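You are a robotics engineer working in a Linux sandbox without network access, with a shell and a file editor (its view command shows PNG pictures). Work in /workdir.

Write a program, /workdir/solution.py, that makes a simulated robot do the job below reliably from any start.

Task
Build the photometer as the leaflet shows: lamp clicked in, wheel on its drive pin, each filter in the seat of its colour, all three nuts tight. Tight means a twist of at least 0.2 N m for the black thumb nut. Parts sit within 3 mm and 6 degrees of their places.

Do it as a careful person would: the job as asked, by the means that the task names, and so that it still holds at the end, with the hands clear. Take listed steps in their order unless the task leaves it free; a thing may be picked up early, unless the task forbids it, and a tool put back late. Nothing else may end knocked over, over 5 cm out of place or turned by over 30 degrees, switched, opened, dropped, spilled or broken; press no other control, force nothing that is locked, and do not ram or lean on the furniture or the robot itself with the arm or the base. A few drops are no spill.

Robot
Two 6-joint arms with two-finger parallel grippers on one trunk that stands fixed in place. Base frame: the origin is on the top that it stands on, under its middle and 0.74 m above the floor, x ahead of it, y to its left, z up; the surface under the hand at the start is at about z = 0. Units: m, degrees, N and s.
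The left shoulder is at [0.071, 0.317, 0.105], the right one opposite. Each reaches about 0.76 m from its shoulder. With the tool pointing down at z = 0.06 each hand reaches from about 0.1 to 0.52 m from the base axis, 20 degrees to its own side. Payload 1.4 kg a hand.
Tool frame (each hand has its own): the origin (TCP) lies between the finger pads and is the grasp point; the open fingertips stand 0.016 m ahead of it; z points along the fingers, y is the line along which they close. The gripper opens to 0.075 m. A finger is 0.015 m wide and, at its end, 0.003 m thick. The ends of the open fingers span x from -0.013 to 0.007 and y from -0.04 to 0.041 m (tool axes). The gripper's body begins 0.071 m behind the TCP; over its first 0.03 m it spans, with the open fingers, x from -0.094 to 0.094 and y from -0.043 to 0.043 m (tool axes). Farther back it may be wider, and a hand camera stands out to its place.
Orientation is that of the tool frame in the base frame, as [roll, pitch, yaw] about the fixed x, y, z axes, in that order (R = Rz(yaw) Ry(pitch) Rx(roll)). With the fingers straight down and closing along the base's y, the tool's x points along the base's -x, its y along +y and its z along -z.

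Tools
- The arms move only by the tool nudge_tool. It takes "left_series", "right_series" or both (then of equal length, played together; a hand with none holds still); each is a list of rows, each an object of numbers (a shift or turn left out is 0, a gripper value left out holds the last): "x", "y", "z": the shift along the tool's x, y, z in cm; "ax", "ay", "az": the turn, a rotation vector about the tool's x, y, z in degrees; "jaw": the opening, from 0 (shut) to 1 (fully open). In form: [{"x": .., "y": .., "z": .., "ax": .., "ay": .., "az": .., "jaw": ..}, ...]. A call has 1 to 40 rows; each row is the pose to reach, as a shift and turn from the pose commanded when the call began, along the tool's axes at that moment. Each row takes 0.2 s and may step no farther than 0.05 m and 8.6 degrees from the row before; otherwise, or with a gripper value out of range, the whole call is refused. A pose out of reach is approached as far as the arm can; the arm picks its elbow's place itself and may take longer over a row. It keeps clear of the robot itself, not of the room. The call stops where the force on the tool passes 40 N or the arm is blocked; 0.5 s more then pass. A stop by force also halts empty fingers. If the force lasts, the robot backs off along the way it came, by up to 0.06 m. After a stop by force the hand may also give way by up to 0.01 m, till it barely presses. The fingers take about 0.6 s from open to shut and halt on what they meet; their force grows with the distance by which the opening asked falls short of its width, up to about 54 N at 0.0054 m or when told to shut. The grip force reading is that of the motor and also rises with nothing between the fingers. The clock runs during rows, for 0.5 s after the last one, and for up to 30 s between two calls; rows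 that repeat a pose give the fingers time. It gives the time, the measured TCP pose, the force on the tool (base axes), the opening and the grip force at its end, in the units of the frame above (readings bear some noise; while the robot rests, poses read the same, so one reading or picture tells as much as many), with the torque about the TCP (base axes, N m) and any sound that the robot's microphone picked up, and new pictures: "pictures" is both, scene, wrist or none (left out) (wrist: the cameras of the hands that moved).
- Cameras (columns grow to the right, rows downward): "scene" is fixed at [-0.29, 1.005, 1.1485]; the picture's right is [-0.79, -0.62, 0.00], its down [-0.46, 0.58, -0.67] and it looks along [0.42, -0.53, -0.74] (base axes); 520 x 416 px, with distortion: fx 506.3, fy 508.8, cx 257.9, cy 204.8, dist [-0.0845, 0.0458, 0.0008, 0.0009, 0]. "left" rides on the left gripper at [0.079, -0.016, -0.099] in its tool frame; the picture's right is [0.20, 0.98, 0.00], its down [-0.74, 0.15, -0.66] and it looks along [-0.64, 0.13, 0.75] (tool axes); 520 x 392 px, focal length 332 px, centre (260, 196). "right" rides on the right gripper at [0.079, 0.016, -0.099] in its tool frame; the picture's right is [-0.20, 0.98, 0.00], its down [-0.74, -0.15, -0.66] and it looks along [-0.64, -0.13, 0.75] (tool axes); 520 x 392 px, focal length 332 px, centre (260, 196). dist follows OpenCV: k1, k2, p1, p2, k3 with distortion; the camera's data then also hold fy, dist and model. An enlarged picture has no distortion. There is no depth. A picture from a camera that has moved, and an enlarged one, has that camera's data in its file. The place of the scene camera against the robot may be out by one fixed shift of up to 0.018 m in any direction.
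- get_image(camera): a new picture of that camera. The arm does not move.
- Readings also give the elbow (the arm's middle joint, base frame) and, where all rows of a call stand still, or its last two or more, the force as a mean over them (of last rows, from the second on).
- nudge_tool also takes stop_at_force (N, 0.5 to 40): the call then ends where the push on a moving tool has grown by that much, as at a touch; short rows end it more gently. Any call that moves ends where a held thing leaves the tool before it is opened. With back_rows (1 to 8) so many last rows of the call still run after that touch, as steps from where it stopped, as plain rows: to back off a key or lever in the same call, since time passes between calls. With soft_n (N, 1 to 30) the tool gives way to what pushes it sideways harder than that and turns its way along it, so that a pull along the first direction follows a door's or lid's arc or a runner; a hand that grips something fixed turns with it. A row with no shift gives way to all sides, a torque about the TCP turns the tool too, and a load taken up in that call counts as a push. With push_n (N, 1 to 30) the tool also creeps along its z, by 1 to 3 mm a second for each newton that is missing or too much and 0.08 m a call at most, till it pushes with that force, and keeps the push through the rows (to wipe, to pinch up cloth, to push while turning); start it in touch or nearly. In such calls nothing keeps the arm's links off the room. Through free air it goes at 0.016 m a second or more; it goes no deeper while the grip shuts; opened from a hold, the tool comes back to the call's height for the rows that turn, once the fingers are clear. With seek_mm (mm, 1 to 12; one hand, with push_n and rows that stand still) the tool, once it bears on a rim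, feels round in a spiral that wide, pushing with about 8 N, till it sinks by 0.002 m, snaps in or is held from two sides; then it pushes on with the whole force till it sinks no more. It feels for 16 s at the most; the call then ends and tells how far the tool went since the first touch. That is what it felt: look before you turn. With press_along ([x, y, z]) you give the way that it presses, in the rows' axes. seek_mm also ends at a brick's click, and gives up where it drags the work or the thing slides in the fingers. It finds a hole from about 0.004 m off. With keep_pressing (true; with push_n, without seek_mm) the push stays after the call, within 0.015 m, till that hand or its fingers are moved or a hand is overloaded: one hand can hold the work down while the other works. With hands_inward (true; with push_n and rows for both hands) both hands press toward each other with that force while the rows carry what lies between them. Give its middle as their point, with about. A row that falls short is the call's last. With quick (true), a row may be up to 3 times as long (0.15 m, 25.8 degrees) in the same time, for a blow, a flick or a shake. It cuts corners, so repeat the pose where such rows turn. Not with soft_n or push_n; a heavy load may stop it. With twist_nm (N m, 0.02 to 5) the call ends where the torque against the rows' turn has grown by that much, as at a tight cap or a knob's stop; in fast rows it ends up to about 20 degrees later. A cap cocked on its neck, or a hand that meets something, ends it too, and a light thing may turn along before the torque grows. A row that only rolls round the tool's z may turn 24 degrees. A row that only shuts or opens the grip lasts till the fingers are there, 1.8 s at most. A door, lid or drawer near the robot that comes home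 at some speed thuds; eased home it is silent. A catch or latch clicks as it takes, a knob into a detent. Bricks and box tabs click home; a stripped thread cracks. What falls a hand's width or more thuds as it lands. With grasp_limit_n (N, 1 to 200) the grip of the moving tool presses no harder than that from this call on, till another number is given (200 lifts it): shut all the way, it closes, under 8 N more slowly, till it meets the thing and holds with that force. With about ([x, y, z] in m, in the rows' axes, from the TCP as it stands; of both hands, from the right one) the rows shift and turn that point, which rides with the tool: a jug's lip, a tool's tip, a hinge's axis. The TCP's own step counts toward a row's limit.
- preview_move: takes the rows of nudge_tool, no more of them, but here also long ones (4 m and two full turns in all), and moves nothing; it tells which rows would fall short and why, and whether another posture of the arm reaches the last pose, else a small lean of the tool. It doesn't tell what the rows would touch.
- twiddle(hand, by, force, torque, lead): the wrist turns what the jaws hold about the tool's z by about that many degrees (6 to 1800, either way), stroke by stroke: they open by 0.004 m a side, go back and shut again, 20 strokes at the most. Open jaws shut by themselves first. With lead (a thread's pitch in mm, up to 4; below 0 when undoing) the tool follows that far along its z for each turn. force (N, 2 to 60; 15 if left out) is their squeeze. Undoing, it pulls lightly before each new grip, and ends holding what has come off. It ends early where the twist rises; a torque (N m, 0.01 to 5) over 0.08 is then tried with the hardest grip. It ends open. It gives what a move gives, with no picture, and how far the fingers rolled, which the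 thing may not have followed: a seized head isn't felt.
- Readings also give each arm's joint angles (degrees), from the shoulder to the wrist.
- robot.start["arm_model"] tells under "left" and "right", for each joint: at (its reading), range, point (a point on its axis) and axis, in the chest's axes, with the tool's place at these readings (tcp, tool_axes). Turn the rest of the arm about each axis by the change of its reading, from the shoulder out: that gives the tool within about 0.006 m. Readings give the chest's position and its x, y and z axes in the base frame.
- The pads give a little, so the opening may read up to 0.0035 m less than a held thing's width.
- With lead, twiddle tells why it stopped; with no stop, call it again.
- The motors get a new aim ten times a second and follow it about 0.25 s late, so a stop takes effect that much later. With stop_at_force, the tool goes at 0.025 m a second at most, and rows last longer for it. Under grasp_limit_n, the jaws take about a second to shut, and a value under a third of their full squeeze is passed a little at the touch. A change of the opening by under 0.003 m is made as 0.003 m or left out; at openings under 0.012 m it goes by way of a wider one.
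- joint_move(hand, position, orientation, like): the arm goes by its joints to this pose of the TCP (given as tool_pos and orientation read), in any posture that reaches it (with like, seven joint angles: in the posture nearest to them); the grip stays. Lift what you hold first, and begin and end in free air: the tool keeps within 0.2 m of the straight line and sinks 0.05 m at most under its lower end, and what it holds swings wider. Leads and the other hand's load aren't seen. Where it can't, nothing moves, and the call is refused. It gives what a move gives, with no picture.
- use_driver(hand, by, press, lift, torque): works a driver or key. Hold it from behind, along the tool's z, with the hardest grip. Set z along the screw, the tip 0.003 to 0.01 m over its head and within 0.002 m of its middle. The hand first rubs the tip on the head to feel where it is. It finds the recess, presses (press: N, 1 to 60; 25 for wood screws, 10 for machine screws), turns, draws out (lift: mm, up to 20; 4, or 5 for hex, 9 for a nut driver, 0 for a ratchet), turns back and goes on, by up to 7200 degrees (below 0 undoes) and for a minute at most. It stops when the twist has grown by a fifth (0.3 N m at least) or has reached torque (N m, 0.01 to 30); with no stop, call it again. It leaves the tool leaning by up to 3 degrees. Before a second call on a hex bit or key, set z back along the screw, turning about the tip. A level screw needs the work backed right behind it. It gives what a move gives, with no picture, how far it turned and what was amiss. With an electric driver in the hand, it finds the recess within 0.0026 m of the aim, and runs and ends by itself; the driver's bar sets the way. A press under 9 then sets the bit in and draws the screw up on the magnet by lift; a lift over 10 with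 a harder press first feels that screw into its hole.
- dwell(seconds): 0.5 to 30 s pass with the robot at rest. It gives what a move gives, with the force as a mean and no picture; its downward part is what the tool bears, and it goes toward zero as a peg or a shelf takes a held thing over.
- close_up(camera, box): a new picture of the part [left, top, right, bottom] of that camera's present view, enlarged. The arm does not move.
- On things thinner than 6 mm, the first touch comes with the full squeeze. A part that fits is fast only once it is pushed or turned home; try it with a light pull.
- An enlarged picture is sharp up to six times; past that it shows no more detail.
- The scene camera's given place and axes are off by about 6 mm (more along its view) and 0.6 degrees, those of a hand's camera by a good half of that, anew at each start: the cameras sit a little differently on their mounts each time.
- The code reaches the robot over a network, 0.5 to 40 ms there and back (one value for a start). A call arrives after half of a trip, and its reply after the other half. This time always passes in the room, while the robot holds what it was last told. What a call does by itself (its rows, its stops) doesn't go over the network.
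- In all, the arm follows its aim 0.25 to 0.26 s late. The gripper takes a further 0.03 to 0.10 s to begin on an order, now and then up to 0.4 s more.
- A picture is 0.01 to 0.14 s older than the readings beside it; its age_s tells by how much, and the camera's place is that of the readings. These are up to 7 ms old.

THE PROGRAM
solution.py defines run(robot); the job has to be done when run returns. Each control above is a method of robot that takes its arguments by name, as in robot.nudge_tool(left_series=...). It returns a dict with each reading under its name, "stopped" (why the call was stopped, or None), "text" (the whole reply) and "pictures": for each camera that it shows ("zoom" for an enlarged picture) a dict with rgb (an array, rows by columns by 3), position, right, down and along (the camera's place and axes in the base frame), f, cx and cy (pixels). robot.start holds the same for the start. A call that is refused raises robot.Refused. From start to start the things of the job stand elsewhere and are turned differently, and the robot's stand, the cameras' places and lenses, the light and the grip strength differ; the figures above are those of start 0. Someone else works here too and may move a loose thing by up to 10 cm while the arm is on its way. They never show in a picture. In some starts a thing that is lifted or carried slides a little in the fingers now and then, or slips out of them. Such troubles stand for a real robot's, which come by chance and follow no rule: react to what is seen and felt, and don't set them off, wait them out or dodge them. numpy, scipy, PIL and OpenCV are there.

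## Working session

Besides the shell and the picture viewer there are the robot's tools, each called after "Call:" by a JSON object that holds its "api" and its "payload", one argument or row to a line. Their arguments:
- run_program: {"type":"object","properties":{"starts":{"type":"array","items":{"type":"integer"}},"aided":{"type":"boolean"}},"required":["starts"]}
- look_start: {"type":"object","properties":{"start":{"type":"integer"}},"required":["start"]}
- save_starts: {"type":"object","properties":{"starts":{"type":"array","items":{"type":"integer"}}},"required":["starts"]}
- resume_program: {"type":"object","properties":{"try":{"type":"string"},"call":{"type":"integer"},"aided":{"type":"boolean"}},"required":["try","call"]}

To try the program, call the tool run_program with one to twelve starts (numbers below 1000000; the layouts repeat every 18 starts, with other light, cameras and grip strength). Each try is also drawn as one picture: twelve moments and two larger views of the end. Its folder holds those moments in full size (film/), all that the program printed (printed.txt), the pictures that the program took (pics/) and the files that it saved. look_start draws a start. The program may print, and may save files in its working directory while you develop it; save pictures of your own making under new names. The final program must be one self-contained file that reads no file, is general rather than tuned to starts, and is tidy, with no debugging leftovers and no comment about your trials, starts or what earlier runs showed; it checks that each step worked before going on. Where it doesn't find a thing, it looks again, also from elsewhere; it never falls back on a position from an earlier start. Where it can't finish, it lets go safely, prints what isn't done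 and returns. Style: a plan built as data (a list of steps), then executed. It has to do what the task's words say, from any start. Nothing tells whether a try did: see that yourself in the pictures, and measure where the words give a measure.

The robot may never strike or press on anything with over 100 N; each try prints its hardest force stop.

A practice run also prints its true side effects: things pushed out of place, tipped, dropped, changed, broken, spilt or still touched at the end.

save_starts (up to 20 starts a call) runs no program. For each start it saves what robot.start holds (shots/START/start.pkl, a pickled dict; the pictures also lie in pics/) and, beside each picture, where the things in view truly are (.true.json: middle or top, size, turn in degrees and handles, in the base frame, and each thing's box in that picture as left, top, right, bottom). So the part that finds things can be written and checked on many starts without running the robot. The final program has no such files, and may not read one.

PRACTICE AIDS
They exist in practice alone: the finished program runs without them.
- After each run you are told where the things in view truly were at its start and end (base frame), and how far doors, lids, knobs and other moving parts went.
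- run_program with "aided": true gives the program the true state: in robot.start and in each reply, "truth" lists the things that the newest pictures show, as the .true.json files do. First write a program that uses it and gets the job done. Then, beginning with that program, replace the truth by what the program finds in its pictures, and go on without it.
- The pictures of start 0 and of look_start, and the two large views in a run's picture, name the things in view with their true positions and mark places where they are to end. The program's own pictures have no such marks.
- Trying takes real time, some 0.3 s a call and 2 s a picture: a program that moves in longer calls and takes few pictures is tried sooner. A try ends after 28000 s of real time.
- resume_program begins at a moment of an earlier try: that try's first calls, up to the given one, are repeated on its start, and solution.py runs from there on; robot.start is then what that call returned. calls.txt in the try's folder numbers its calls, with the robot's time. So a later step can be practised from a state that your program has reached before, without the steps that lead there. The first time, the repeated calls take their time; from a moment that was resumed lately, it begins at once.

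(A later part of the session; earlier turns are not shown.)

```bash
cd /workdir; cat dev/src/40_arm* dev/src/45_moves* dev/src/50_plan*
```

```text
# ---------------------------------------------------------------------- arms

JOINT_LOW = np.array([-140, -85, 24, -88, -85, -118]) * DEG
JOINT_HIGH = np.array([140, 115, 172, 88, 85, 118]) * DEG
FULL_OPENING = 75.0


class Chain:
    """The arm as a turntable, three parallel joints and a wrist that swings and rolls."""

    def __init__(self, model, chest):
        points, axes = 1000 * (np.array(model["point"]) + chest), np.array(model["axis"])
        wrist = points[5] + axes[5] * np.dot(points[6] - points[5], axes[5])
        forearm = points[4] - points[3]
        self.axis = points[0, :2]
        self.shoulder = norm((points[1] - points[0])[:2]), points[1, 2]
        self.links = norm([points[3] - points[1], forearm, wrist - points[4]], axis=1)
        self.bend = (model["at"][1] + model["at"][3]) * DEG - np.arctan2(norm(forearm[:2]), forearm[2])
        self.tip = np.array(model["tool_axes"]) @ (1000 * (np.array(model["tcp"]) + chest) - wrist)

    def pitches(self, joints):
        return np.cumsum(joints[..., 1:4], -1) - [0, self.bend, 0]

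    def pose(self, joints):
        pitch = self.pitches(joints)
        wrist = shift(self.shoulder[0] + np.sin(pitch) @ self.links, 0, self.shoulder[1] + np.cos(pitch) @ self.links)
        return (shift(*self.axis) @ turn(2, joints[..., 0]) @ wrist @ turn(1, pitch[..., 2])
                @ turn(0, joints[..., 4]) @ turn(2, joints[..., 5]) @ shift(*self.tip))

    def joints(self, pose):
        """Joint angles for the pose(s); out of reach, the elbow comes out straight."""
        upper, fore, hand = self.links
        wrist = (pose @ shift(*-self.tip))[..., :3, 3] - [*self.axis, self.shoulder[1]]
        bearing = np.arctan2(wrist[..., 1], wrist[..., 0])
        local = turn(2, -bearing) @ pose
        pitch = np.arctan2(local[..., 0, 2], local[..., 2, 2]) % (2 * np.pi)
        out = norm(wrist[..., :2], axis=-1) - self.shoulder[0] - hand * np.sin(pitch)
        up = wrist[..., 2] - hand * np.cos(pitch)
        elbow = np.arccos(np.clip((out ** 2 + up ** 2 - upper ** 2 - fore ** 2) / (2 * upper * fore), -1, 1))
        lean = np.arctan2(out, up) - np.arctan2(fore * np.sin(elbow), upper + fore * np.cos(elbow))
        return np.stack([bearing, lean, elbow + self.bend, pitch - lean - elbow - self.bend,
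                         -np.arcsin(np.clip(local[..., 1, 2], -1, 1)),
                         np.arctan2(local[..., 1, 0], local[..., 1, 1])], -1)



def pose_read(reply, side):
    pose = shift(*np.multiply(reply[side + "_tool_pos"], 1000))
    pose[:3, :3] = Rotation.from_euler("xyz", reply[side + "_orientation"], degrees=True).as_matrix()
    return pose


def camera_read(data):
    pose = shift(*np.multiply(data["position"], 1000))
    pose[:3, :3] = Rotation.from_matrix(np.c_[data["right"], data["down"], data["along"]]).as_matrix()
    return pose


class Calibration:
    """Where an arm's tool and camera truly are: its stand, its joints' zeros and its camera all sit a little off."""
    SPREAD = np.array([(3, 3, 3, DEG, DEG, DEG),
                       (0.3 * DEG, DEG, 1.5 * DEG, 3 * DEG, 3 * DEG, 3 * DEG),
                       (2.5, 2.5, 3, 0.35 * DEG, 0.35 * DEG, 0.35 * DEG)])

    def __init__(self, start, side):
        self.chain = Chain(start["arm_model"][side], start["chest position"])
        self.given_camera = inv(pose_read(start, side)) @ camera_read(start["pictures"][side])
        self.base_views, self.finger_view = [], None
        self.set(np.zeros(18))

    def set(self, errors):
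        self.errors = errors
        stand, self.zeros, camera = errors.reshape(3, 6) * self.SPREAD
        self.stand = shift(*self.chain.axis) @ twisted(stand) @ shift(*-self.chain.axis)
        self.camera = self.given_camera @ twisted(camera)

    def tool(self, joints):
        return self.stand @ self.chain.pose(joints + self.zeros)

    def joints(self, tool):
        return self.chain.joints(inv(self.stand) @ tool) - self.zeros

    @staticmethod
    def weights(found, shift_noise, turn_noise):
        """Turns the twist by which a fitted pose is missed into a multiple of its noise."""
        noise = np.diag(np.repeat([shift_noise, turn_noise * DEG], 3) ** 2)
        return inv(np.linalg.cholesky(noise + 9 * inv(found.certainty + 1e-3 * np.eye(6))))

    def add_fingers(self, pictures):
        """The fingers are the one dark thing that stays in place while the hand moves."""
        bright = dict(pictures[0].data, rgb=np.sort([picture.data["rgb"] for picture in pictures], 0)[-2])
        found = fit(open_fingers(), np.eye(4), slack(3, 0.5), [Picture(bright, self.given_camera)])
        if found.good(0.6):
            self.finger_view = inv(self.given_camera) @ found.pose, self.weights(found, 0.2, 0.2)

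    def add_base(self, joints, eye, found):
        self.base_views.append((joints, inv(eye) @ found.pose, self.weights(found, 0.6, 0.15)))

    def misfit(self, base):
        """How badly the views so far agree with the errors as they are set, and with the base at that pose."""
        misses = [np.zeros(0)]
        if self.finger_view:
            misses.append(self.finger_view[1] @ twist_of(self.camera @ self.finger_view[0]))
        if self.base_views:
            joints, seen, weights = map(np.array, zip(*self.base_views))
            twists = twist_of(inv(base) @ self.tool(joints) @ self.camera @ seen)
            misses.append(np.einsum("nij,nj->ni", weights, twists).ravel())
        misses = np.concatenate(misses)
        return np.r_[self.errors, misses / (1 + (misses / 3) ** 2) ** 0.25]


def calibrate(calibrations, base):
    """Solves for all arms' errors together with the pose of the base, which it returns."""
    def misfit(values):
        for calibration, errors in zip(calibrations, values[3:].reshape(-1, 18)):
            calibration.set(errors)
        return np.concatenate([calibration.misfit(placed(values)) for calibration in calibrations])

    def placed(values):
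        return base @ shift(*values[:2]) @ turn(2, values[2] * DEG)

    best = least_squares(misfit, np.r_[0, 0, 0, np.ravel([each.errors for each in calibrations])], method="lm",
                         x_scale=1.0, xtol=1e-4, ftol=1e-5).x
    misfit(best)
    return placed(best)


DEPTH = 400  # how far ahead of the robot the hands go on their way from one place to another


class Trouble(Exception):
    """Something went wrong that another attempt may mend."""


class Stuck(Exception):
    """The job cannot go on."""


def clearance(points, things):
    """For each row of points, how far each point is from the table and the things, up to 40."""
    gaps = np.minimum(points[..., 2], 40)
    for thing in things:
        offset = points - thing.place
        near = (offset[..., 2] < thing.kind.height + 40) & (norm(offset[..., :2], axis=-1) < thing.kind.radius + 40)
        if near.any():
            gaps[near] = np.minimum(gaps[near], thing.distance(points[near]))
    return gaps


def joint_room(joints):
    """How far the joint that is nearest to a limit is from it."""
    return np.minimum(joints - JOINT_LOW, JOINT_HIGH - joints).min(-1)


class Arm:
    """One arm: its moves between true poses, its fingers and its camera."""
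    TUCKED = np.array([-10, 75, 80, 0]) * DEG  # the four middle joints with the hand high up

    def __init__(self, robot, side):
        self.robot, self.side, self.reply = robot, side, robot.start
        self.calibration = Calibration(robot.start, side)
        self.chain = self.calibration.chain
        self.aim = pose_read(self.reply, side)  # what the last order comes to in free air, as it would be read
        self.grey, self.snapped = None, False
        self.held = None  # a thing with its pose in the tool's frame

    @property
    def joints(self):
        return self.chain.joints(pose_read(self.reply, self.side))

    @property
    def tool(self):
        return self.calibration.tool(self.joints)

    @property
    def opening(self):
        return 1000 * self.reply[self.side + "_opening"]

    @property
    def aimed(self):
        return self.calibration.tool(self.chain.joints(self.aim))

    @property
    def push(self):
        return self.reply[self.side + "_wrist_force"][2]

    @property
    def twist(self):
        return self.reply[self.side + "_ft_torque"][2]

    @property
    def grips(self):
        """Whether the fingers are as far apart as the held part is wide."""
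        return abs(self.opening - self.held.kind.grip[0] + 1.5) < 3.5

    def check_grip(self):
        if not self.grips:
            raise Trouble(f"the fingers do not hold the {self.held.kind.name}")

    def posture(self, *degrees):
        """Joint angles, given for the right arm and mirrored for the left."""
        return np.multiply(degrees, DEG) * ([-1, 1, 1, 1, -1, -1] if self.side == "left" else 1)

    def play(self, joints, opening=None, touching=False, **options):
        """Runs one row for each set of joint angles.

        In free air the rows start from where the arm is, which takes up its lag; in touch, from the last order.
        """
        poses = self.chain.pose(np.array(joints))
        origin = self.aim if touching else pose_read(self.reply, self.side)
        for first in range(0, len(poses), 40):
            twists = twist_of(inv(origin) @ poses[first:first + 40]) / [10, 10, 10, DEG, DEG, DEG]
            rows = [dict(zip(("x", "y", "z", "ax", "ay", "az"), row)) for row in twists.tolist()]
            if opening is not None:
                for row, width in zip(rows, np.broadcast_to(opening, len(poses))[first:]):
                    row["jaw"] = float(np.clip(width / FULL_OPENING, 0, 1))
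            self.reply = self.robot.nudge_tool(**{self.side + "_series": rows}, **options)
            origin = self.aim = poses[first:first + 40][-1]
            self.snapped |= "snap" in self.reply["text"]
            if self.reply["stopped"]:
                self.aim = pose_read(self.reply, self.side)
                if self.held and "left the tool" in self.reply["stopped"]:
                    raise Trouble(f"the {self.held.kind.name} slipped out")
                return False
        return True

    def paced(self, joints, stride):
        """Rows along a path of joint angles, none longer than the stride."""
        poses = self.chain.pose(joints)
        steps = twist_of(inv(poses[:-1]) @ poses[1:])
        length = np.cumsum([0, *np.maximum(norm(steps[:, :3], axis=1) / stride, norm(steps[:, 3:], axis=1) / (8 * DEG))])
        marks = np.linspace(0, length[-1], int(length[-1]) + 2)[1:]
        return list(np.column_stack([np.interp(marks, length, angles) for angles in joints.T]))

    def between(self, start, end, stride):
        return self.paced(np.linspace(start, end, 25), stride)

    def line(self, start, end, stride):
        """Joint angles that take the tool along a straight line."""
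        twist = twist_of(inv(start) @ end)
        count = int(max(norm(twist[:3]) / stride, norm(twist[3:]) / (6 * DEG))) + 1
        return self.calibration.joints(np.array([start @ twisted(twist * (i + 1) / count) for i in range(count)]))

    def run(self, joints, opening=None):
        """Plays rows through free air."""
        if not self.play([*joints, joints[-1]], opening):
            raise Trouble(f"a move was stopped: {self.reply['stopped']}")

    def move(self, goal, stride=12):
        """A short straight move through free air."""
        joints = self.line(self.tool, goal, stride)
        if joint_room(joints).min() < -2 * DEG:
            raise Trouble("a pose is out of reach")
        self.run(joints)

    def settle(self, goal, tolerance=0.8, point=(0, 0, 12), tries=5):
        """Moves, and corrects for the lag, till a point that rides with the tool is where the goal has it."""
        for _ in range(tries):
            self.move(goal)
            miss = twist_of(inv(goal @ shift(*point)) @ self.tool @ shift(*point))
            if norm(miss[:3]) < tolerance and norm(miss[3:]) < 1.2 * DEG:
                break
        return norm(miss[:3])

    def rest(self):
        """Waits till the joints have stopped creeping."""
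        for _ in range(4):
            before = self.joints
            self.reply = self.robot.dwell(seconds=0.5)
            if abs(self.joints - before).max() < 0.15 * DEG:
                break

    def set_fingers(self, opening, **options):
        self.play([self.joints], opening, **options)

    def gaps(self, tools, things, opening, with_held=True):
        """For each tool pose and each point of the hand, the room round it beyond what the arm's errors ask for."""
        points = hand_points(opening, self.side)
        if self.held and with_held:
            points = np.vstack([points, self.held.points])
        return clearance(carried(tools, points), things) - 0.06 * norm(points - [0, 0, 12], axis=1)

    def raised(self, tool, height):
        """Joint angles for the tool that much higher, leaning outward as little as the wrist allows."""
        place = tool[:3, 3]
        frame = shift(*place) @ turn(2, np.arctan2(*(place[:2] - self.chain.axis)[::-1]))
        joints = self.calibration.joints(shift(z=height) @ frame @ turn(1, -np.arange(0, 50, 2) * DEG) @ inv(frame) @ tool)
        return np.clip(joints[np.minimum(joint_room(joints), DEG).argmax()], JOINT_LOW, JOINT_HIGH)

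    def travel(self, goal, things, opening=None):
        """Goes to these joint angles by the lowest way that keeps clear of the things."""
        ends, ways = (self.joints, goal), []
        width = max(self.opening, opening or 0)
        tools = self.calibration.tool(np.array(ends))
        wanted = min(15, self.gaps(tools, things, width).min() - 1)
        for height, tuck, unroll in ((0, 0, 0), (30, 0, 0), (60, 0, 0), (40, 0.3, 0), (60, 0.6, 0), (60, 1, 0), (60, 1, 1)):
            up = np.array([self.raised(tool, height) for tool in tools])
            high = up + np.c_[[0, 0], tuck * (self.TUCKED - up[:, 1:5]), -unroll * up[:, 5]]
            corners = [ends[0], *([up[0]] * (height > 0)), *(list(high) * (tuck > 0)), *([up[1]] * (height > 0)), goal]
            dense = sum((self.between(a, b, 10) for a, b in zip(corners, corners[1:])), [])
            ways.append((self.gaps(self.calibration.tool(np.array(dense)), things, width).min(), corners))
            if ways[-1][0] >= wanted:
                break
        gap, corners = max(ways, key=lambda way: way[0])
        if gap < min(0, wanted):
            raise Trouble("no way is clear")
        self.run(sum((self.between(a, b, 45) + [b] for a, b in zip(corners, corners[1:])), []), opening)

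    def convey(self, goal, things):
        """Carries the held part to a pose: level, away from the backdrop, and as low as the things on the way allow."""
        grip, start = inv(self.held.pose), self.tool @ self.held.pose
        corners = [self.raised(pose @ grip, 0) for pose in (shift(min(0, DEPTH - start[0, 3])) @ start, goal)]
        joints = [self.joints, *self.between(self.joints, corners[0], 10), *self.between(*corners, 10), corners[1]]
        parts = self.calibration.tool(np.array(joints)) @ self.held.pose
        up = np.einsum("nij,nj->ni", parts[:, :3, :3], np.linspace(start[2, :3], goal[2, :3], len(parts)))
        parts[:, :3, :3] = Rotation.from_rotvec(np.cross(up, [0, 0, 1])).as_matrix() @ parts[:, :3, :3]
        parts[:, 0, 3] = np.minimum(parts[:, 0, 3], np.maximum(DEPTH, np.minimum.accumulate(parts[:, 0, 3])))
        parts[0], parts[-1] = start, goal
        lifts = 25 - carried(parts, self.held.kind.shape.points)[..., 2].min(1)
        lifts[[0, -1]] = np.maximum(lifts[[0, -1]], 0)
        apart = norm(parts[:, None, :2, 3] - parts[:, :2, 3], axis=2)
        movable = [thing for thing in things if thing.kind.height < 200]
        for _ in range(30):
            lifts = (parts[:, 2, 3] + lifts - apart).max(1) - parts[:, 2, 3]
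            joints = np.array([self.raised(part @ grip, lift) for part, lift in zip(parts, lifts)])
            lacking = 14 - self.gaps(self.calibration.tool(joints), movable, self.opening).min(1)
            if lacking.max() < 0:
                break
            lifts += np.where(lacking < 0, 0, lacking + 2)
        if lacking.max() > 5 or self.gaps(self.calibration.tool(joints), things, self.opening).min() < -3:
            raise Trouble("no way is clear")
        rise, descent = (np.array([self.raised(pose @ grip, z) for z in np.linspace(0, lift, 12)])
                         for pose, lift in ((start, lifts[0]), (goal, lifts[-1])))
        self.run([*self.paced(rise, 8), rise[-1], *self.paced(joints, 22), joints[-1], *self.paced(descent[::-1], 8)])
        self.check_grip()

    def picture(self, data, joints=None, opening=None):
        tool = self.tool if joints is None else self.calibration.tool(joints)
        hand = hand_shape(self.opening if opening is None else opening)
        return Picture(data, tool @ self.calibration.camera, (hand, tool), self.grey)

    def look(self):
        return self.picture(self.robot.get_image(camera=self.side)["pictures"][self.side])

    def close_up(self, points):
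        """An enlarged picture of the part of the view that holds the points."""
        view = self.picture(self.robot.start["pictures"][self.side])
        pixels = view.project(points)
        half = max(44, *(np.ptp(pixels, axis=0) / 2 + 12) * (1, 4 / 3)) * np.array([1, 0.75])
        half = np.minimum(half, view.size / 2 - 1)
        middle = np.clip((pixels.min(0) + pixels.max(0)) / 2, half, view.size - half)
        box = np.r_[middle - half, middle + half].astype(int).tolist()
        return self.picture(self.robot.close_up(camera=self.side, box=box)["pictures"]["zoom"])

    def viewpoints(self, point, things, count):
        """Joint angles, as unlike each other as may be, from which the camera sees the point above the fingers."""
        bearing = np.arctan2(*(point[:2] - self.chain.axis)[::-1]) / DEG
        low, high = (bearing - 40, -25, 40, 40, -25, -112), (bearing + 40, 60, 140, 84, 25, 112)
        joints = np.random.default_rng(0).uniform(low, high, (30000, 6)) * DEG
        tools = self.calibration.tool(joints)
        sight = carried(inv(tools @ self.calibration.camera), point[None])[:, 0]
        across, down, away = sight[:, 0] / sight[:, 2], sight[:, 1] / sight[:, 2], sight[:, 2]
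        fine = ((away > 0) & (abs(across) < 0.3) & (abs(down + 0.3) < 0.13) & (joint_room(joints) > 3 * DEG)
                & (tools[:, 2, 3] > 150) & (tools[:, 0, 3] < DEPTH + 20) & (tools[:, 2, 2] < -0.8))
        near = np.flatnonzero(fine)[np.argsort(away[fine])[:150]]
        joints = joints[near[self.gaps(tools[near], things, FULL_OPENING).min(1) > 25]] if len(near) else joints[:0]
        chosen = list(joints[:1])
        while 0 < len(chosen) < min(count, len(joints)):
            unlike = norm((joints[:, None] - chosen) * (2, 1, 1, 1, 2, 1), axis=2).min(1)
            chosen.append(joints[unlike.argmax()])
        return sorted(chosen, key=lambda each: each[5])


# ------------------------------------------------------------------ the plan

@dataclass(eq=False)
class Step:
    """One part and where it goes."""
    kind: Kind
    guide: Kind  # the piece of the photometer on which its place lies
    at: tuple  # where its foot comes to lie on the guide
    travel: float  # how far it slides down from the first touch
    stop: float = 0  # how far above its place it comes to rest before it is fastened
    fastening: str = ""  # "click" or "screw"


PLAN = [
    Step(PLUG, BASE, (*STUD, 32), 6, 4, "click"),
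    Step(DIFFUSER, BASE, (*STUD, 37.3), 11),
    Step(WHEEL, BASE, (*SPINDLE, 56), 32),
    Step(NUT, WHEEL, (0, 0, 20), 12, 8.5, "screw"),
    *[Step(FILTERS[colour], WHEEL, (*at, 4), 5) for colour, at in SEATS.items()],
    *[Step(SPACER, BASE, (*at, 32), 68) for at in POSTS],
    Step(BRIDGE, BASE, (*STUD, 80), 20),
    *[Step(NUT, BASE, (*at, 88), 12, 8.5, "screw") for at in POSTS],
    Step(VIAL, BRIDGE, (0, 0, 8), 16),
    Step(HOOD, BRIDGE, (0, 0, 8), 53),
]


# --------------------------------------------------------------------- grips

TILTS = np.arange(-40, 41, 5) * DEG  # about the line along which the fingers close; above zero the camera sinks
ALL_TILTS = np.arange(-180, 180, 5) * DEG
HEADINGS = np.arange(0, 360, 10) * DEG
STROKE = 35 * DEG  # how far the hand must be able to turn a nut to either side of its heading
PLAY = 8  # room between each finger and a part that it is about to take


def grip_poses(kind, tilts=TILTS):
    """The tool in the frame of a part that it holds, for each tilt and heading."""
    poses = turn(0, np.pi) @ turn(1, tilts) @ shift(z=-12)
    lowest = carried(poses, np.array([(-5, 0, 16.3), (6.3, 0, 16.3)]))[..., 2].min(1)
    heights = np.where(abs(tilts) < 46 * DEG, kind.grip[1] - lowest, min(kind.grip[1] + 4, kind.height - 8))
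    return turn(2, HEADINGS) @ (shift(z=heights) @ poses)[:, None]


def effort(arm, pose, grips, lift, opening, things, stroke=0.0):
    """For each tilt and heading of the grips, how awkward it is to hold a part at the pose and up to the lift above it."""
    moves = [(0, 0), (lift / 2, 0), (lift, 0)] + [(z, angle) for z in (0, 12) for angle in (-stroke, stroke) if stroke]
    tools = np.stack([shift(z=z) @ pose @ turn(2, angle) @ grips for z, angle in moves], -3)
    room = joint_room(arm.calibration.joints(tools)).min(-1) / DEG
    cost, able = np.full(room.shape, np.inf), (room > 1.5) & (tools[..., 0, 2, 2] < -0.5)
    upper = hand_points(opening, arm.side)[:, 2] < 0
    for tilt in np.flatnonzero(able.any(1)):
        gaps = arm.gaps(tools[tilt, able[tilt]], things, opening, with_held=False).min(1).clip(0)
        rated = 4 / room[tilt, able[tilt]] + 4 / (gaps.min(1) + 1) + 15 / (gaps[:, upper].min(1) + 1)
        cost[tilt, able[tilt]] = np.where(gaps.min(1) > 0.5, rated, np.inf)
    return cost


@dataclass
class Carry:
    """How one arm takes a part from where it is to where it goes."""
    cost: float
    arm: Arm
    grip: np.ndarray  # the tool in the part's frame
    spin: float = None  # its turn about its own axis beyond that of its place; None if it is to be set down first


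def best_carry(arm, kind, taking, putting):
    """The easiest carry, given the effort at both ends."""
    apart = HEADINGS[None] - HEADINGS[:, None]
    allowed = abs(wrapped(apart, kind.period)) < DEG if kind.period else np.ones(apart.shape, bool)
    cost = (taking[:, :, None] + putting[:, None, :] + np.where(allowed, 0, np.inf)
            + (TILTS[:, None, None] / (20 * DEG)) ** 2)
    tilt, first, second = np.unravel_index(cost.argmin(), cost.shape)
    return Carry(cost.min(), arm, grip_poses(kind)[tilt, first], apart[first, second])
```

```bash
cd /workdir; cat dev/src/60_builder* dev/src/90_run*; cat dev/hooks.py
```

```text
# ---------------------------------------------------------- knowing the table

PARKED = (-50, -10, 75, 85, 0, 110)  # joint angles of the right arm, in degrees
SURVEY = ([(bearing, -10, 75, 85, 0, 110) for bearing in (-50, -20, 10, 40)]
          + [(bearing, -15, 85, 85, 10, -110) for bearing in (55, 20, -15, -50)])
LOOKOUTS = [np.array([x, y, 10.0]) for x in (120, 310, 500) for y in range(-700, 701, 200)]


class Scout:
    """Keeps track of where everything is."""

    def __init__(self, robot):
        self.arms = [Arm(robot, side) for side in ("left", "right")]
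        self.arm = self.arms[0]  # the one whose turn it is
        self.fixed = [Thing(POLE, np.eye(4))] + [Thing(SHOULDER, shift(*arm.chain.axis)) for arm in self.arms]
        self.built, self.loose = [], []
        self.misses = []  # things that were looked for in vain
        self.bare = None

    def room(self, without=None):
        return [thing for thing in self.fixed + self.built + self.loose if thing is not without]

    def piece(self, kind):
        return next(thing for thing in self.built if thing.kind is kind)

    def target(self, step):
        return self.piece(step.guide).pose @ shift(*step.at)

    def park(self, arm):
        if abs(arm.joints - arm.posture(*PARKED)).max() > 10 * DEG:
            arm.travel(arm.posture(*PARKED), self.room())

    def take_turn(self, arm):
        if arm is not self.arm:
            self.park(self.arm)
        self.arm = arm

    def shoot(self, arm, stop):
        """(arm, joint angles, picture data) at these joint angles."""
        self.take_turn(arm)
        arm.travel(stop, self.room(), FULL_OPENING)
        arm.rest()
        return arm, arm.joints, arm.look().data

    def survey(self, arm):
        """Takes pictures all round, and learns from them the camera's colours and place, and where the base is."""
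        shots = [self.shoot(arm, arm.posture(*stop)) for stop in SURVEY]
        arm.grey = table_grey([arm.picture(data) for _, _, data in shots])
        pictures = [arm.picture(data, joints) for _, joints, data in shots]
        arm.calibration.add_fingers(pictures)
        for (_, joints, _), picture in zip(shots, pictures):
            found = find_base(picture)
            picture.forget()
            if found:
                arm.calibration.add_base(joints, picture.eye, found)
                self.built = [Thing(BASE, shift(*found.pose[:2, 3]) @ turn(2, yaw_of(found.pose)))]
        return shots

    def study_base(self, arm):
        """Calibrates the arm by looking at the base from all sides."""
        base, shots = self.piece(BASE), []
        for stop in arm.viewpoints(base.place + (0, 0, 45), self.room(), 6):
            shots.append(self.shoot(arm, stop))
            picture = arm.picture(shots[-1][2])
            found = find_base(picture, base.pose) or find_base(picture)
            if found:
                arm.calibration.add_base(arm.joints, picture.eye, found)
                self.calibrate()
        return shots

    def calibrate(self):
        base = self.piece(BASE)
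        base.pose = calibrate([arm.calibration for arm in self.arms], base.pose)

    def get_bearings(self):
        """Finds the base, calibrates both arms on it, and finds the loose parts."""
        for arm in self.arms:
            arm.travel(np.r_[arm.joints[0], arm.TUCKED, 0], self.room())
        self.park(self.arms[1])
        shots = self.survey(self.arms[0]) + self.survey(self.arms[1])
        if not self.built:
            raise Trouble("the base is not in sight")
        self.calibrate()
        shots += self.study_base(self.arms[1]) + self.study_base(self.arms[0])
        pictures = [arm.picture(data, joints, FULL_OPENING) for arm, joints, data in shots]
        self.loose = [Thing(step.kind, np.eye(4), lost=True) for step in PLAN]
        self.update(pictures)
        self.bare = bare_table(pictures)
        self.fixed += backdrop(self.bare, self.loose)
        return True

    def missed(self, thing):
        """How often such a thing was looked for in vain at this place."""
        return sum(miss.kind is thing.kind and norm(miss.place - thing.place) < 10 for miss in self.misses)

    def update(self, pictures):
        """Notes where the pictures show the parts that stand on the table or are lost."""
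        open_ = [thing for thing in self.loose if thing.lost or thing.upright and thing.place[2] < 10
                 and any(picture.sees(thing.points).all() for picture in pictures)]
        found = find_things([thing.kind for thing in open_], pictures,
                            [thing for thing in self.room() if thing not in open_], lambda new: self.missed(new) < 3)
        pairs = [(norm(new.place - old.place), old, new) for old in open_ for new in found if old.kind is new.kind]
        for distance, old, new in sorted(pairs, key=lambda pair: pair[0]):
            if old in open_ and new in found and (old.lost or distance < 130):
                old.pose, old.lost = new.pose, False
                open_.remove(old), found.remove(new)

    def measure(self, thing, picture, error):
        """Corrects the pose of a loose part from a picture, and returns the fit."""
        others = [other.solid for other in self.room(thing) if norm(other.place - thing.place) < 150 and not other.lost]
        tilt, spin = 0.3 if thing.upright else 2 * error, error if thing.kind.period else 0.01
        laid = fit(thing.kind.shape, thing.pose, slack((error, error, 2), (tilt, tilt, spin)), [picture], others, 1)
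        if laid.good(0.45):
            thing.pose = levelled(laid.pose) if thing.upright else laid.pose
        return laid

    def lose(self, thing):
        thing.lost = True
        self.misses.append(Thing(thing.kind, thing.pose))
        raise Trouble(f"the {thing.kind.name} is not where it was")

    def look_round(self, thing):
        """Makes sure that the part below the hand and its neighbours are still where they were."""
        picture = self.arm.look()
        if not self.measure(thing, picture, 5).good(0.45):
            self.lose(thing)
        if thing.upright and picture.likeness(thing.kind, thing.pose[None])[0] < 0.25:
            self.lose(thing)
        for other in self.loose:
            if other is not thing and norm(other.place - thing.place) < 130 and picture.shows(other.points).all():
                laid = self.measure(other, picture, 3)
                if laid.count > 40 and laid.quality < 0.3 and not self.missed(other):
                    self.lose(other)

    def look_closely(self, thing):
        if not self.measure(thing, self.arm.close_up(thing.points), 1.5).good(0.45):
            self.lose(thing)

    def search(self, thing, step):
        """Looks for a lost part: round where it was last, then all over the table."""
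        last = np.r_[thing.place[:2], min(thing.place[2], 50) / 2]
        for point in [last, *sorted(LOOKOUTS, key=lambda point: norm(point - last))]:
            arm = min(self.arms, key=lambda arm: norm(arm.chain.axis - point[:2]))
            shots = [self.shoot(arm, stop) for stop in arm.viewpoints(point, self.room(), 2)]
            pictures = [arm.picture(data, joints) for _, joints, data in shots]
            if pictures:
                self.update(pictures)
            if pictures and thing.lost:
                self.find_fallen(thing, step, pictures, point)
            if not thing.lost:
                return
        raise Stuck(f"the {thing.kind.name} is nowhere to be seen")

    def find_fallen(self, thing, step, pictures, point):
        """Looks for a lost part in any attitude, and on its place."""
        known = [other.solid for other in self.room() if not other.lost and norm(other.place - point) < 300]
        leads = []
        if thing.kind is step.kind and norm(self.target(step)[:2, 3] - point[:2]) < 100:
            leads += [shift(z=z) @ self.target(step) for z in {0, step.stop, step.travel}]
        fits = []
        for pose in leads:
            close = self.arm.close_up(Thing(thing.kind, pose).points)
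            fits.append(fit(thing.kind.shape, pose, slack((2, 2, 3), (3, 3, 3)), [close, pictures[0]], known, 1))
        best = max(fits, key=lambda laid: laid.quality, default=None)
        if best and best.good(0.5):
            thing.pose, thing.lost = best.pose, False


# ------------------------------------------------------------------- the job

def persist(robot, builder, action, *arguments):
    """Repeats an action till it tells that it has worked."""
    for count in range(12):
        builder.unrest = min(count, 4)
        try:
            if action(*arguments):
                return
        except (Trouble, robot.Refused) as trouble:
            print(f"Trying again: {trouble}.")
    raise Stuck("too many attempts have failed")


def withdraw(robot, builder, step):
    """Puts down what a hand still holds, and takes both hands out of the way."""
    actions = [lambda: builder.arm.held and builder.arm.grips and builder.set_down(step),
               lambda: builder.arm.held and builder.let_go(),
               lambda: builder.park(builder.arm)]
    for action in actions:
        try:
            action()
        except (Trouble, Stuck, robot.Refused) as trouble:
            print(f"While withdrawing: {trouble}.")


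def run(robot):
    builder, to_do = Builder(robot), list(PLAN)
    try:
        persist(robot, builder, builder.get_bearings)
        while to_do:
            persist(robot, builder, builder.attempt, to_do[0])
            to_do.pop(0)
        print("The photometer is built.")
    except Stuck as reason:
        print(f"Stopped, because {reason}. Not put in: {', '.join(step.kind.name for step in to_do)}.")
    withdraw(robot, builder, to_do[0] if to_do else None)
"""development hooks: log calls, fits and overlays"""
import numpy as np,time,os,pickle,cv2,inspect,re
np.set_printoptions(precision=1,suppress=True,linewidth=200)
class Dev:
    def __init__(s,robot,M,overlays=True):
        s.r=robot;s.M=M;s.Refused=robot.Refused;s.start=robot.start;s.f=open('log.txt','w',buffering=1);s.n=0;s.t=0;s.k=0;s.t0=time.time();s.truth={};s.calls=[];os.makedirs('ov',exist_ok=True);s.keep(robot.start)
        fit0=M.fit;names={id(k.shape):k.name for k in [M.BASE]+[st.kind for st in M.PLAN]}
        def fit(shape,guess,spread,pictures,others=(),margin=2.0):
            F=fit0(shape,guess,spread,pictures,others,margin);who=inspect.stack(0)[1].function
            if who not in('sightings','find_base','add_fingers') or (who=='find_base' and F.quality>.6):
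                d=M.twist_of(M.inv(guess)@F.pose);d[:3]=F.pose[:3,3]-guess[:3,3];d[3:]/=M.DEG;s.k+=1
                s.say(f'  fit{s.k} {who} {names.get(id(shape))} q{F.quality:.2f} n{F.count} at{F.pose[:3,3]} d{d}')
                if overlays and who!='find_base':
                    ims=[]
                    for p in pictures:
                        im=p.data['rgb'].copy()
                        for x,y in M.Outline(p,shape,F.pose,others,margin).pixels: cv2.circle(im,(int(round(x)),int(round(y))),1,(255,0,255),-1)
                        ims.append(cv2.resize(im,(520,392)))
                    cv2.imwrite(f'ov/{s.k}.jpg',np.hstack(ims)[...,::-1]);pickle.dump((names.get(id(shape)),guess,spread,[(p.eye,p.hand[1],p.hand[0].blocks,p.grey,dict(p.data,rgb=cv2.imencode('.png',p.data['rgb'])[1])) for p in pictures],[(names.get(id(a)),b) for a,b in others],margin),open(f'ov/{s.k}.pkl','wb'))
            return F
        M.fit=fit
    def say(s,*a): print(*a,file=s.f)
    def keep(s,o):
        for t in o.get('truth') or []: s.truth[t['name'],tuple(t['centre'])]=t
    def __getattr__(s,n):
        f=getattr(s.r,n)
        def g(**k):
            o=f(**k);s.n+=1;s.t=o.get('time_s',s.t);s.last=o;s.keep(o);who=[x.function for x in inspect.stack(0)[1:4]]
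            h=k.get('hand') or ('left' if 'left_series' in k else 'right' if 'right_series' in k else None)
            if h:
                rows=k.get(h+'_series');ex={a:b for a,b in k.items() if 'series' not in a and a!='hand'}
                odd=[l for l in o["text"].split("\n") if l and not re.match(r"(left|right|chest |time_s|truth)",l.strip())]
                s.say(f"#{s.n} {s.t:.0f}s {h[0]} {'<'.join(w for w in who if w!='play')} {len(rows) if rows else n} p{1000*np.array(o[h+'_tool_pos'])} F{np.array(o[h+'_wrist_force'])} T{np.round(o[h+'_ft_torque'],2).tolist()} o{1000*o[h+'_opening']:.1f}",ex or '',*[l[:300] for l in odd])
            return o
        return g

def names(M): return {k.name:k for k in [M.BASE,M.POLE,M.SHOULDER,M.PILLAR]+[st.kind for st in M.PLAN]}
def save(r,b,tag,extra=None):
    pk=lambda L:[(t.kind.name,t.pose,t.lost) for t in L]
    st=dict(n=r.n,start=r.start,arms=[(a.calibration,a.grey,a.aim,a.held and (a.held.kind.name,a.held.pose),a.snapped) for a in b.arms],
        arm=b.arms.index(b.arm),bare=b.bare,extra=extra,**{n:pk(getattr(b,n)) for n in('built','loose','fixed','misses')})
    os.makedirs('ck',exist_ok=True);pickle.dump(st,open(f'ck/{tag}.pkl','wb'));r.say(f'== checkpoint {tag} call {r.n} t={r.t:.0f} wall={time.time()-r.t0:.0f}')
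def load(r,M,path):
    st=pickle.load(open('/workdir/runs/'+path,'rb'));now=r.start;r.start=st['start'];r.n=st['n'];b=M.Builder(r);K=names(M)
    for a,(c,g,aim,h,sn) in zip(b.arms,st['arms']):
        a.calibration,a.chain,a.grey,a.aim,a.reply,a.snapped=c,c.chain,g,aim,now,sn;a.held=h and M.Thing(K[h[0]],h[1])
    for n in('built','loose','fixed','misses'): setattr(b,n,[M.Thing(K[k],p,l) for k,p,l in st[n]])
    b.arm=b.arms[st['arm']];b.bare=st['bare']
    return b,st['extra']
def drive(robot,M,resume=None,until=99,overlays=True):
    """M.run with logging and checkpoints"""
    import traceback,sys
    r=Dev(robot,M,overlays);B0=M.Builder;att0=B0.attempt;count={};first=0
    if resume:
        b,first=load(r,M,resume);b.get_bearings=lambda:True;M.Builder=lambda robot:b
    plan=list(M.PLAN);M.PLAN[:]=plan[first:] if resume else plan
    def attempt(b,step):
        i=plan.index(step);k=count[i]=count.get(i,-1)+1
        if i>=until: return True
        save(r,b,f'{i}_{k}',i);r.say('STEP',i,k,step.kind.name)
        try: return att0(b,step)
        except Exception as e:
            where='<'.join(f.name for f in traceback.extract_tb(sys.exc_info()[2])[:0:-1]);r.say('!!',i,k,repr(e),where);print(f'[{i}.{k} call {r.n} {where}]',end=' ');raise
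    B0.attempt=attempt
    try: M.run(r)
    finally: print(f't={r.t:.0f} wall={time.time()-r.t0:.0f} calls={r.n}')
```

```bash
cd /workdir; cat dev/src/70_builder*; cat dev/ed.py dev/off.py dev/build.sh
```

```text
# ------------------------------------------------------------------ building

SQUEEZE = 40  # newtons
PITCH = 1.25
TIGHT = 0.42  # newton metres as they are read, the wrist's own friction included
GAP = 14  # how far over its first touch a part is lined up


class Builder(Scout):
    """Carries out the steps."""

    def __init__(self, robot):
        super().__init__(robot)
        self.random = np.random.default_rng(0)
        self.unrest = 0.0  # how far to stray from the easiest grip, so that a new attempt differs from the last

    # ---- taking

    def seated(self, thing, step):
        """Whether the part needs no more than to be fastened or checked where it is."""
        offset = inv(self.target(step)) @ thing.pose
        return (norm(offset[:2, 3]) < 3 and lean_of(offset) < 8 * DEG
                and offset[2, 3] < (step.travel + 2 if step.fastening else 2.5))

    def taking(self, arm, thing, tilts=TILTS):
        opening = thing.kind.grip[0] + 2 * PLAY
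        return (effort(arm, thing.pose, grip_poses(thing.kind, tilts), 25, opening, self.room(thing))
                + self.unrest * self.random.random(len(HEADINGS)))

    def putting(self, arm, step, without=None):
        return effort(arm, self.target(step), grip_poses(step.kind), step.travel + GAP, step.kind.grip[0] + PLAY,
                      self.room(without), STROKE * (step.fastening == "screw"))

    def carries(self, arm, thing, step):
        """The easiest ways for the arm to take the part: straight to its place, and to the table first."""
        fallen = lean_of(thing.pose) > 25 * DEG and not thing.kind.period
        tilts = ALL_TILTS if fallen else TILTS
        taking = self.taking(arm, thing, tilts)
        cost = taking + abs(tilts[:, None]) / (5 * DEG)
        yield Carry(200 + cost.min(), arm, grip_poses(thing.kind, tilts)[np.unravel_index(cost.argmin(), cost.shape)])
        if self.seated(thing, step):
            both = taking + self.putting(arm, step, thing) - 100
            yield best_carry(arm, thing.kind, both, both)
        elif not fallen:
            yield best_carry(arm, thing.kind, taking, self.putting(arm, step, thing))

    def choose(self, step):
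        """The loose part for the step and the easiest way to carry it."""
        parts = [thing for thing in self.loose if thing.kind is step.kind]
        for thing in parts:
            if self.seated(thing, step) and not thing.kind.period:
                thing.pose = shift(*thing.place) @ turn(2, yaw_of(self.target(step)))
        options = [(thing, carry) for thing in parts for arm in self.arms for carry in self.carries(arm, thing, step)]
        thing, carry = min(options, key=lambda option: option[1].cost + (option[1].arm is not self.arm))
        if carry.cost == np.inf:
            thing.lost = True
            raise Trouble(f"neither hand can get at the {step.kind.name}")
        return thing, carry

    def take(self, thing, carry):
        arm, kind = carry.arm, thing.kind
        depth = thing.points[:, 2].max() - (thing.pose @ carry.grip @ shift(z=16))[2, 3]

        def over(gap):
            return arm.raised(thing.pose @ carry.grip, depth + gap)

        self.take_turn(arm)
        arm.travel(over(max(25, 80 - kind.height)), self.room(), kind.grip[0] + 2 * PLAY)
        arm.rest()
        self.look_round(thing)
        self.look_closely(thing)
        arm.move(arm.calibration.tool(over(10)))
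        arm.move(arm.calibration.tool(over(6)))
        self.look_closely(thing)
        arm.move(shift(z=4) @ thing.pose @ carry.grip, 6)
        arm.settle(thing.pose @ carry.grip, 1.2, tries=3)
        arm.set_fingers(0, grasp_limit_n=SQUEEZE)
        arm.held = Thing(kind, inv(arm.tool) @ thing.pose)
        arm.held.pose[1, 3] -= (arm.held.pose @ carry.grip @ shift(z=12))[1, 3]
        self.loose.remove(thing)
        arm.check_grip()

    # ---- putting

    def see_guide(self, step, pictures, part, error):
        """The place for the step as these pictures show it."""
        guide = self.piece(step.guide)
        others = [thing.solid for thing in self.built if thing is not guide] + [part.solid]
        spread = slack(error, (error / 5, error / 5, 0.5 if step.guide is BASE else 1.5), shift(*step.at))
        seen = fit(guide.kind.shape, guide.pose, spread, pictures, others, 1.5)
        if not seen.good(0.35):
            raise Trouble(f"the {guide.kind.name} is not seen")
        return seen.pose @ shift(*step.at)

    def line_up(self, step, spin, error, sag=2.5):
        """Looks at the held part and at the guide, and returns the part's place as this arm sees it."""
        arm, held = self.arm, self.arm.held
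        part = Thing(held.kind, arm.tool @ held.pose)
        entry = Thing(held.kind, shift(z=step.travel) @ self.target(step))
        wide, close = arm.look(), arm.close_up(np.vstack([part.points, entry.points]))
        pads, fits = inv(held.pose) @ shift(z=10), []
        for slide in (error, 5):
            fits.append(fit(part.kind.shape, part.pose, slack((slide, 0.5, slide), (0.7, 2 * slide, 1), pads), [close],
                            [thing.solid for thing in self.built], 0.7))
            if fits[-1].good(0.55):
                break
        laid = fits[-1] if fits[-1].quality > fits[0].quality + 0.1 else fits[0]
        if not laid.good(0.35):
            raise Trouble(f"the {part.kind.name} is not seen in the hand")
        part.pose = laid.pose if part.kind.period else laid.pose @ turn(2, -twist_of(inv(part.pose) @ laid.pose)[5])
        held.pose = inv(arm.tool) @ part.pose
        return self.see_guide(step, [wide, close], part, sag) @ turn(2, spin)

    def hover(self, step, spin):
        """Lines the held part up just over its place, and returns that place."""
        arm, place = self.arm, self.target(step) @ turn(2, spin)

        def tool(gap):
            return shift(z=step.travel + gap) @ place @ inv(arm.held.pose)

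        arm.move(tool(GAP), 6)
        seen = self.line_up(step, spin, 2)
        if arm.gaps(tool(step.stop - step.travel), self.room(), arm.opening + PLAY, with_held=False).min() < -2:
            raise Trouble(f"the {step.kind.name} has slid too far in the fingers")
        place = seen
        arm.settle(tool(8), 1.5, arm.held.place, 2)
        place = self.line_up(step, spin, 0.7)
        arm.move(tool(5), 4)
        arm.settle(tool(3), 0.9, arm.held.place, 3)
        return place

    def height(self, step):
        """How far above its place the held part is seen to be."""
        arm = self.arm
        place = self.line_up(step, 0, 1, 3)
        return (inv(place) @ arm.tool @ arm.held.pose)[2, 3]

    def lower(self, pose):
        """Takes the held part down toward the pose, as far as it goes under a light push."""
        arm, goal = self.arm, pose @ inv(self.arm.held.pose)
        for _ in range(3):
            rows = arm.line(arm.tool, shift(z=-1.5) @ goal, 4)
            free = arm.play([*rows, rows[-1]], stop_at_force=16)
            if not free or arm.push > 8 or arm.tool[2, 3] < goal[2, 3] + 0.7:
                break

    def insert(self, step, spin):
        """Lowers the part, and lines it up afresh as long as it stays on a rim. Returns its place."""
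        for _ in range(4):
            place = self.hover(step, spin)
            self.lower(shift(z=step.stop) @ place)
            if self.height(step) < step.stop + 2.2:
                return place
        raise Trouble(f"the {step.kind.name} does not go in")

    def click(self, step, place):
        """Presses the part on, harder and harder, till it is heard to snap."""
        arm, seat = self.arm, place @ inv(self.arm.held.pose)
        for depth in range(0, 20, 2):
            if not any(each.snapped for each in self.arms) and arm.push < 32:
                arm.play([arm.calibration.joints(shift(z=-depth) @ seat)], touching=True)
        arm.play(arm.line(arm.aimed, shift(z=-1) @ seat, 3), touching=True)
        if not any(each.snapped for each in self.arms):
            raise Trouble(f"the {step.kind.name} did not click")

    def screw(self, step, place):
        """Runs the nut down stroke by stroke and tightens it."""
        arm, opening = self.arm, step.kind.grip[0] + PLAY
        grip, height = inv(arm.held.pose), min(self.height(step), step.stop)
        angles = np.arange(-90, 91, 5) * DEG
        tools = np.array([shift(z=z) @ place @ turn(2, angles) @ grip for z in (0, step.stop)])
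        fine = ((joint_room(arm.calibration.joints(tools)) > DEG)
                & (arm.gaps(tools, self.room(), opening, with_held=False).min(-1) > 0)).all(0)
        low = min(angles[(angles < 0) & ~fine].max(initial=-95 * DEG) + 5 * DEG, -20 * DEG)
        high = max(angles[(angles > 0) & ~fine].min(initial=95 * DEG) - 5 * DEG, 20 * DEG)

        def heading():
            return yaw_of(inv(place) @ arm.tool @ inv(grip))

        def arc(start, end, stride):
            angles = np.linspace(start, end, int(abs(end - start) / (stride * DEG)) + 2)[1:]
            return list(arm.calibration.joints(shift(z=height) @ place @ turn(2, angles) @ grip))

        def regrip(end, squeeze):
            here, back = arc(heading(), heading(), 8), arc(heading(), end, 16)
            arm.play(here * 2 + back + back[-1:] * 2, [opening] * (len(back) + 3) + [0], touching=True, quick=True,
                     grasp_limit_n=squeeze)
            arm.check_grip()

        def tight():
            regrip(min(high, low + 60 * DEG), 200)
            for row in arc(heading(), max(low, heading() - 35 * DEG), 1.2):
                arm.play([row], touching=True)
                if arm.twist > TIGHT:
                    return True
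            return False

        for stroke in range(int(2 * step.stop / PITCH * 2 * np.pi / (high - low))):
            start = heading()
            free = arm.play(arc(start, low, 7.5 if height > 2.2 else 4.5), touching=True, twist_nm=0.25)
            height = max(0, height - PITCH * (start - heading()) / (2 * np.pi))
            if not free or stroke % 4 == 3:
                height = min(self.height(step), step.stop)
            if not free and height < 2.5 and tight():
                return
            regrip(high, SQUEEZE)
        raise Trouble(f"the {step.kind.name} does not get tight")

    def let_go(self):
        """Opens the fingers and draws them up clear of the part, which counts as lost till it is seen again."""
        arm, kind = self.arm, self.arm.held.kind
        part = Thing(kind, arm.tool @ arm.held.pose, lost=True)
        arm.held = None
        self.loose.append(part)
        arm.play([arm.joints], touching=True)
        arm.set_fingers(max(arm.opening, kind.grip[0]) + PLAY)
        arm.move(arm.calibration.tool(arm.raised(arm.tool, kind.height - kind.grip[1] + 8)), 5)
        return part

    def check(self, step, part, spin):
        """Looks whether the part stands in its place, and notes it as built."""
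        arm, seated = self.arm, Thing(step.kind, self.target(step) @ turn(2, spin))
        arm.set_fingers(max(40, arm.opening))
        wide, close = arm.look(), arm.close_up(seated.points)
        place = self.see_guide(step, [wide, close], seated, 2.5) @ turn(2, spin)
        laid = fit(step.kind.shape, place, slack((0.7, 0.7, 2), (1.5, 1.5, 2)), [close],
                   [thing.solid for thing in self.built], 1)
        miss = twist_of(inv(place) @ laid.pose)
        if not laid.good(0.35) or norm(miss[:3]) > 2.5 or norm(miss[3:5]) > 4 * DEG:
            raise Trouble(f"the {step.kind.name} is not in its place")
        if step.kind.period:
            seated.pose = seated.pose @ shift(*miss[:2]) @ turn(2, miss[5])
        self.loose.remove(part)
        self.built.append(seated)

    def bare_spots(self, kind):
        """Points of the table with room for such a part all round, the nearest to the hand first."""
        room = 5 * cv2.distanceTransform(self.bare, cv2.DIST_L2, 3)
        spots = TABLE[::6, ::6][room[::6, ::6] > kind.radius + 20]
        spots = spots[(spots[:, 0] > 130) & (spots[:, 0] < DEPTH + 50)]
        for thing in self.room():
            spots = spots[thing.distance(spots + (0, 0, 2)) > kind.radius + 45]
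        return spots[np.argsort(norm(spots - self.arm.tool[:3, 3], axis=1))]

    def resting_place(self, step):
        """A pose for the held part on the bare table, as upright as may be, from which it can go to its place."""
        arm, held, kind = self.arm, self.arm.held, step.kind
        tilts = wrapped(np.arctan2(held.pose[0, 2], -held.pose[2, 2]) + ALL_TILTS)
        tools = turn(2, HEADINGS) @ (turn(0, np.pi) @ turn(1, tilts[abs(tilts) < 58 * DEG]))[:, None]
        parts = tools @ held.pose
        feet = shift(-parts[..., 0, 3], -parts[..., 1, 3], -carried(parts, kind.shape.points)[..., 2].min(-1))
        tools, parts = feet @ tools, feet @ parts
        putting, options = [self.putting(each, step) for each in self.arms], []
        for spot in self.bare_spots(kind):
            cost = effort(arm, shift(*spot), tools, 25, kind.grip[0] + PLAY, self.room()) + lean_of(parts) / (3 * DEG)
            if cost.min() < np.inf:
                taking = [self.taking(each, Thing(kind, shift(*spot))) for each in self.arms]
                onward = [min(best_carry(each, kind, np.roll(first, -turns, 1), second).cost
                              for each, first, second in zip(self.arms, taking, putting))
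                          for turns in range(len(HEADINGS) if kind.period else 1)]
                cost += np.take(onward, np.round(yaw_of(parts) / HEADINGS[1]).astype(int), mode="wrap")
            if cost.min() < np.inf:
                options.append((cost.min(), shift(*spot) @ parts[np.unravel_index(cost.argmin(), cost.shape)]))
            if len(options) == 8:
                break
        if not options:
            raise Stuck(f"there is no room to set the {kind.name} down")
        return min(options, key=lambda option: option[0])[1]

    def set_down(self, step):
        pose = self.resting_place(step)
        self.arm.convey(shift(z=12) @ pose, self.room())
        self.arm.settle(shift(z=6) @ pose @ inv(self.arm.held.pose), 2, tries=2)
        self.lower(pose)
        self.let_go()

    def attempt(self, step):
        """Tries the step from whatever state the last attempt has left. Tells whether the part is in its place."""
        if self.arm.held:
            self.set_down(step) if self.arm.grips else self.let_go()
        for thing in self.loose:
            if thing.lost:
                self.search(thing, step)
        thing, carry = self.choose(step)
        seated = self.seated(thing, step)
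        self.take(thing, carry)
        if carry.spin is None and not seated:
            return False
        if seated:
            spin = yaw_of(inv(self.target(step)) @ thing.pose)
        else:
            spin = carry.spin
            self.arm.convey(shift(z=step.travel + GAP) @ self.target(step) @ turn(2, spin), self.room())
            place = self.insert(step, spin)
        try:
            if step.fastening:
                getattr(self, step.fastening)(step, self.line_up(step, spin, 2) if seated else place)
        finally:
            part = self.let_go()
        self.check(step, part, spin)
        return True
def sub(path,old,new,count=1):
    path='/workdir/dev/src/'+path;s=open(path).read();assert old in s,(path,old[:60]);open(path,'w').write(s.replace(old,new,count))
def between(path,a,b,new):
    path='/workdir/dev/src/'+path;s=open(path).read();i=s.index(a);j=s.index(b,i) if b else len(s);open(path,'w').write(s[:i]+new+s[j:])
"""offline builder from a checkpoint"""
import sys;sys.path.insert(0,'/workdir/dev')
import lib as M,hooks,pickle,numpy as np,time
from lib import *
class R: pass
def builder(path):
    r=R();r.start=pickle.load(open('/workdir/runs/'+path,'rb'))['start'];return hooks.load(r,M,path)[0]
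#!/bin/sh
cat /workdir/dev/src/*.py > /workdir/dev/lib.py
```

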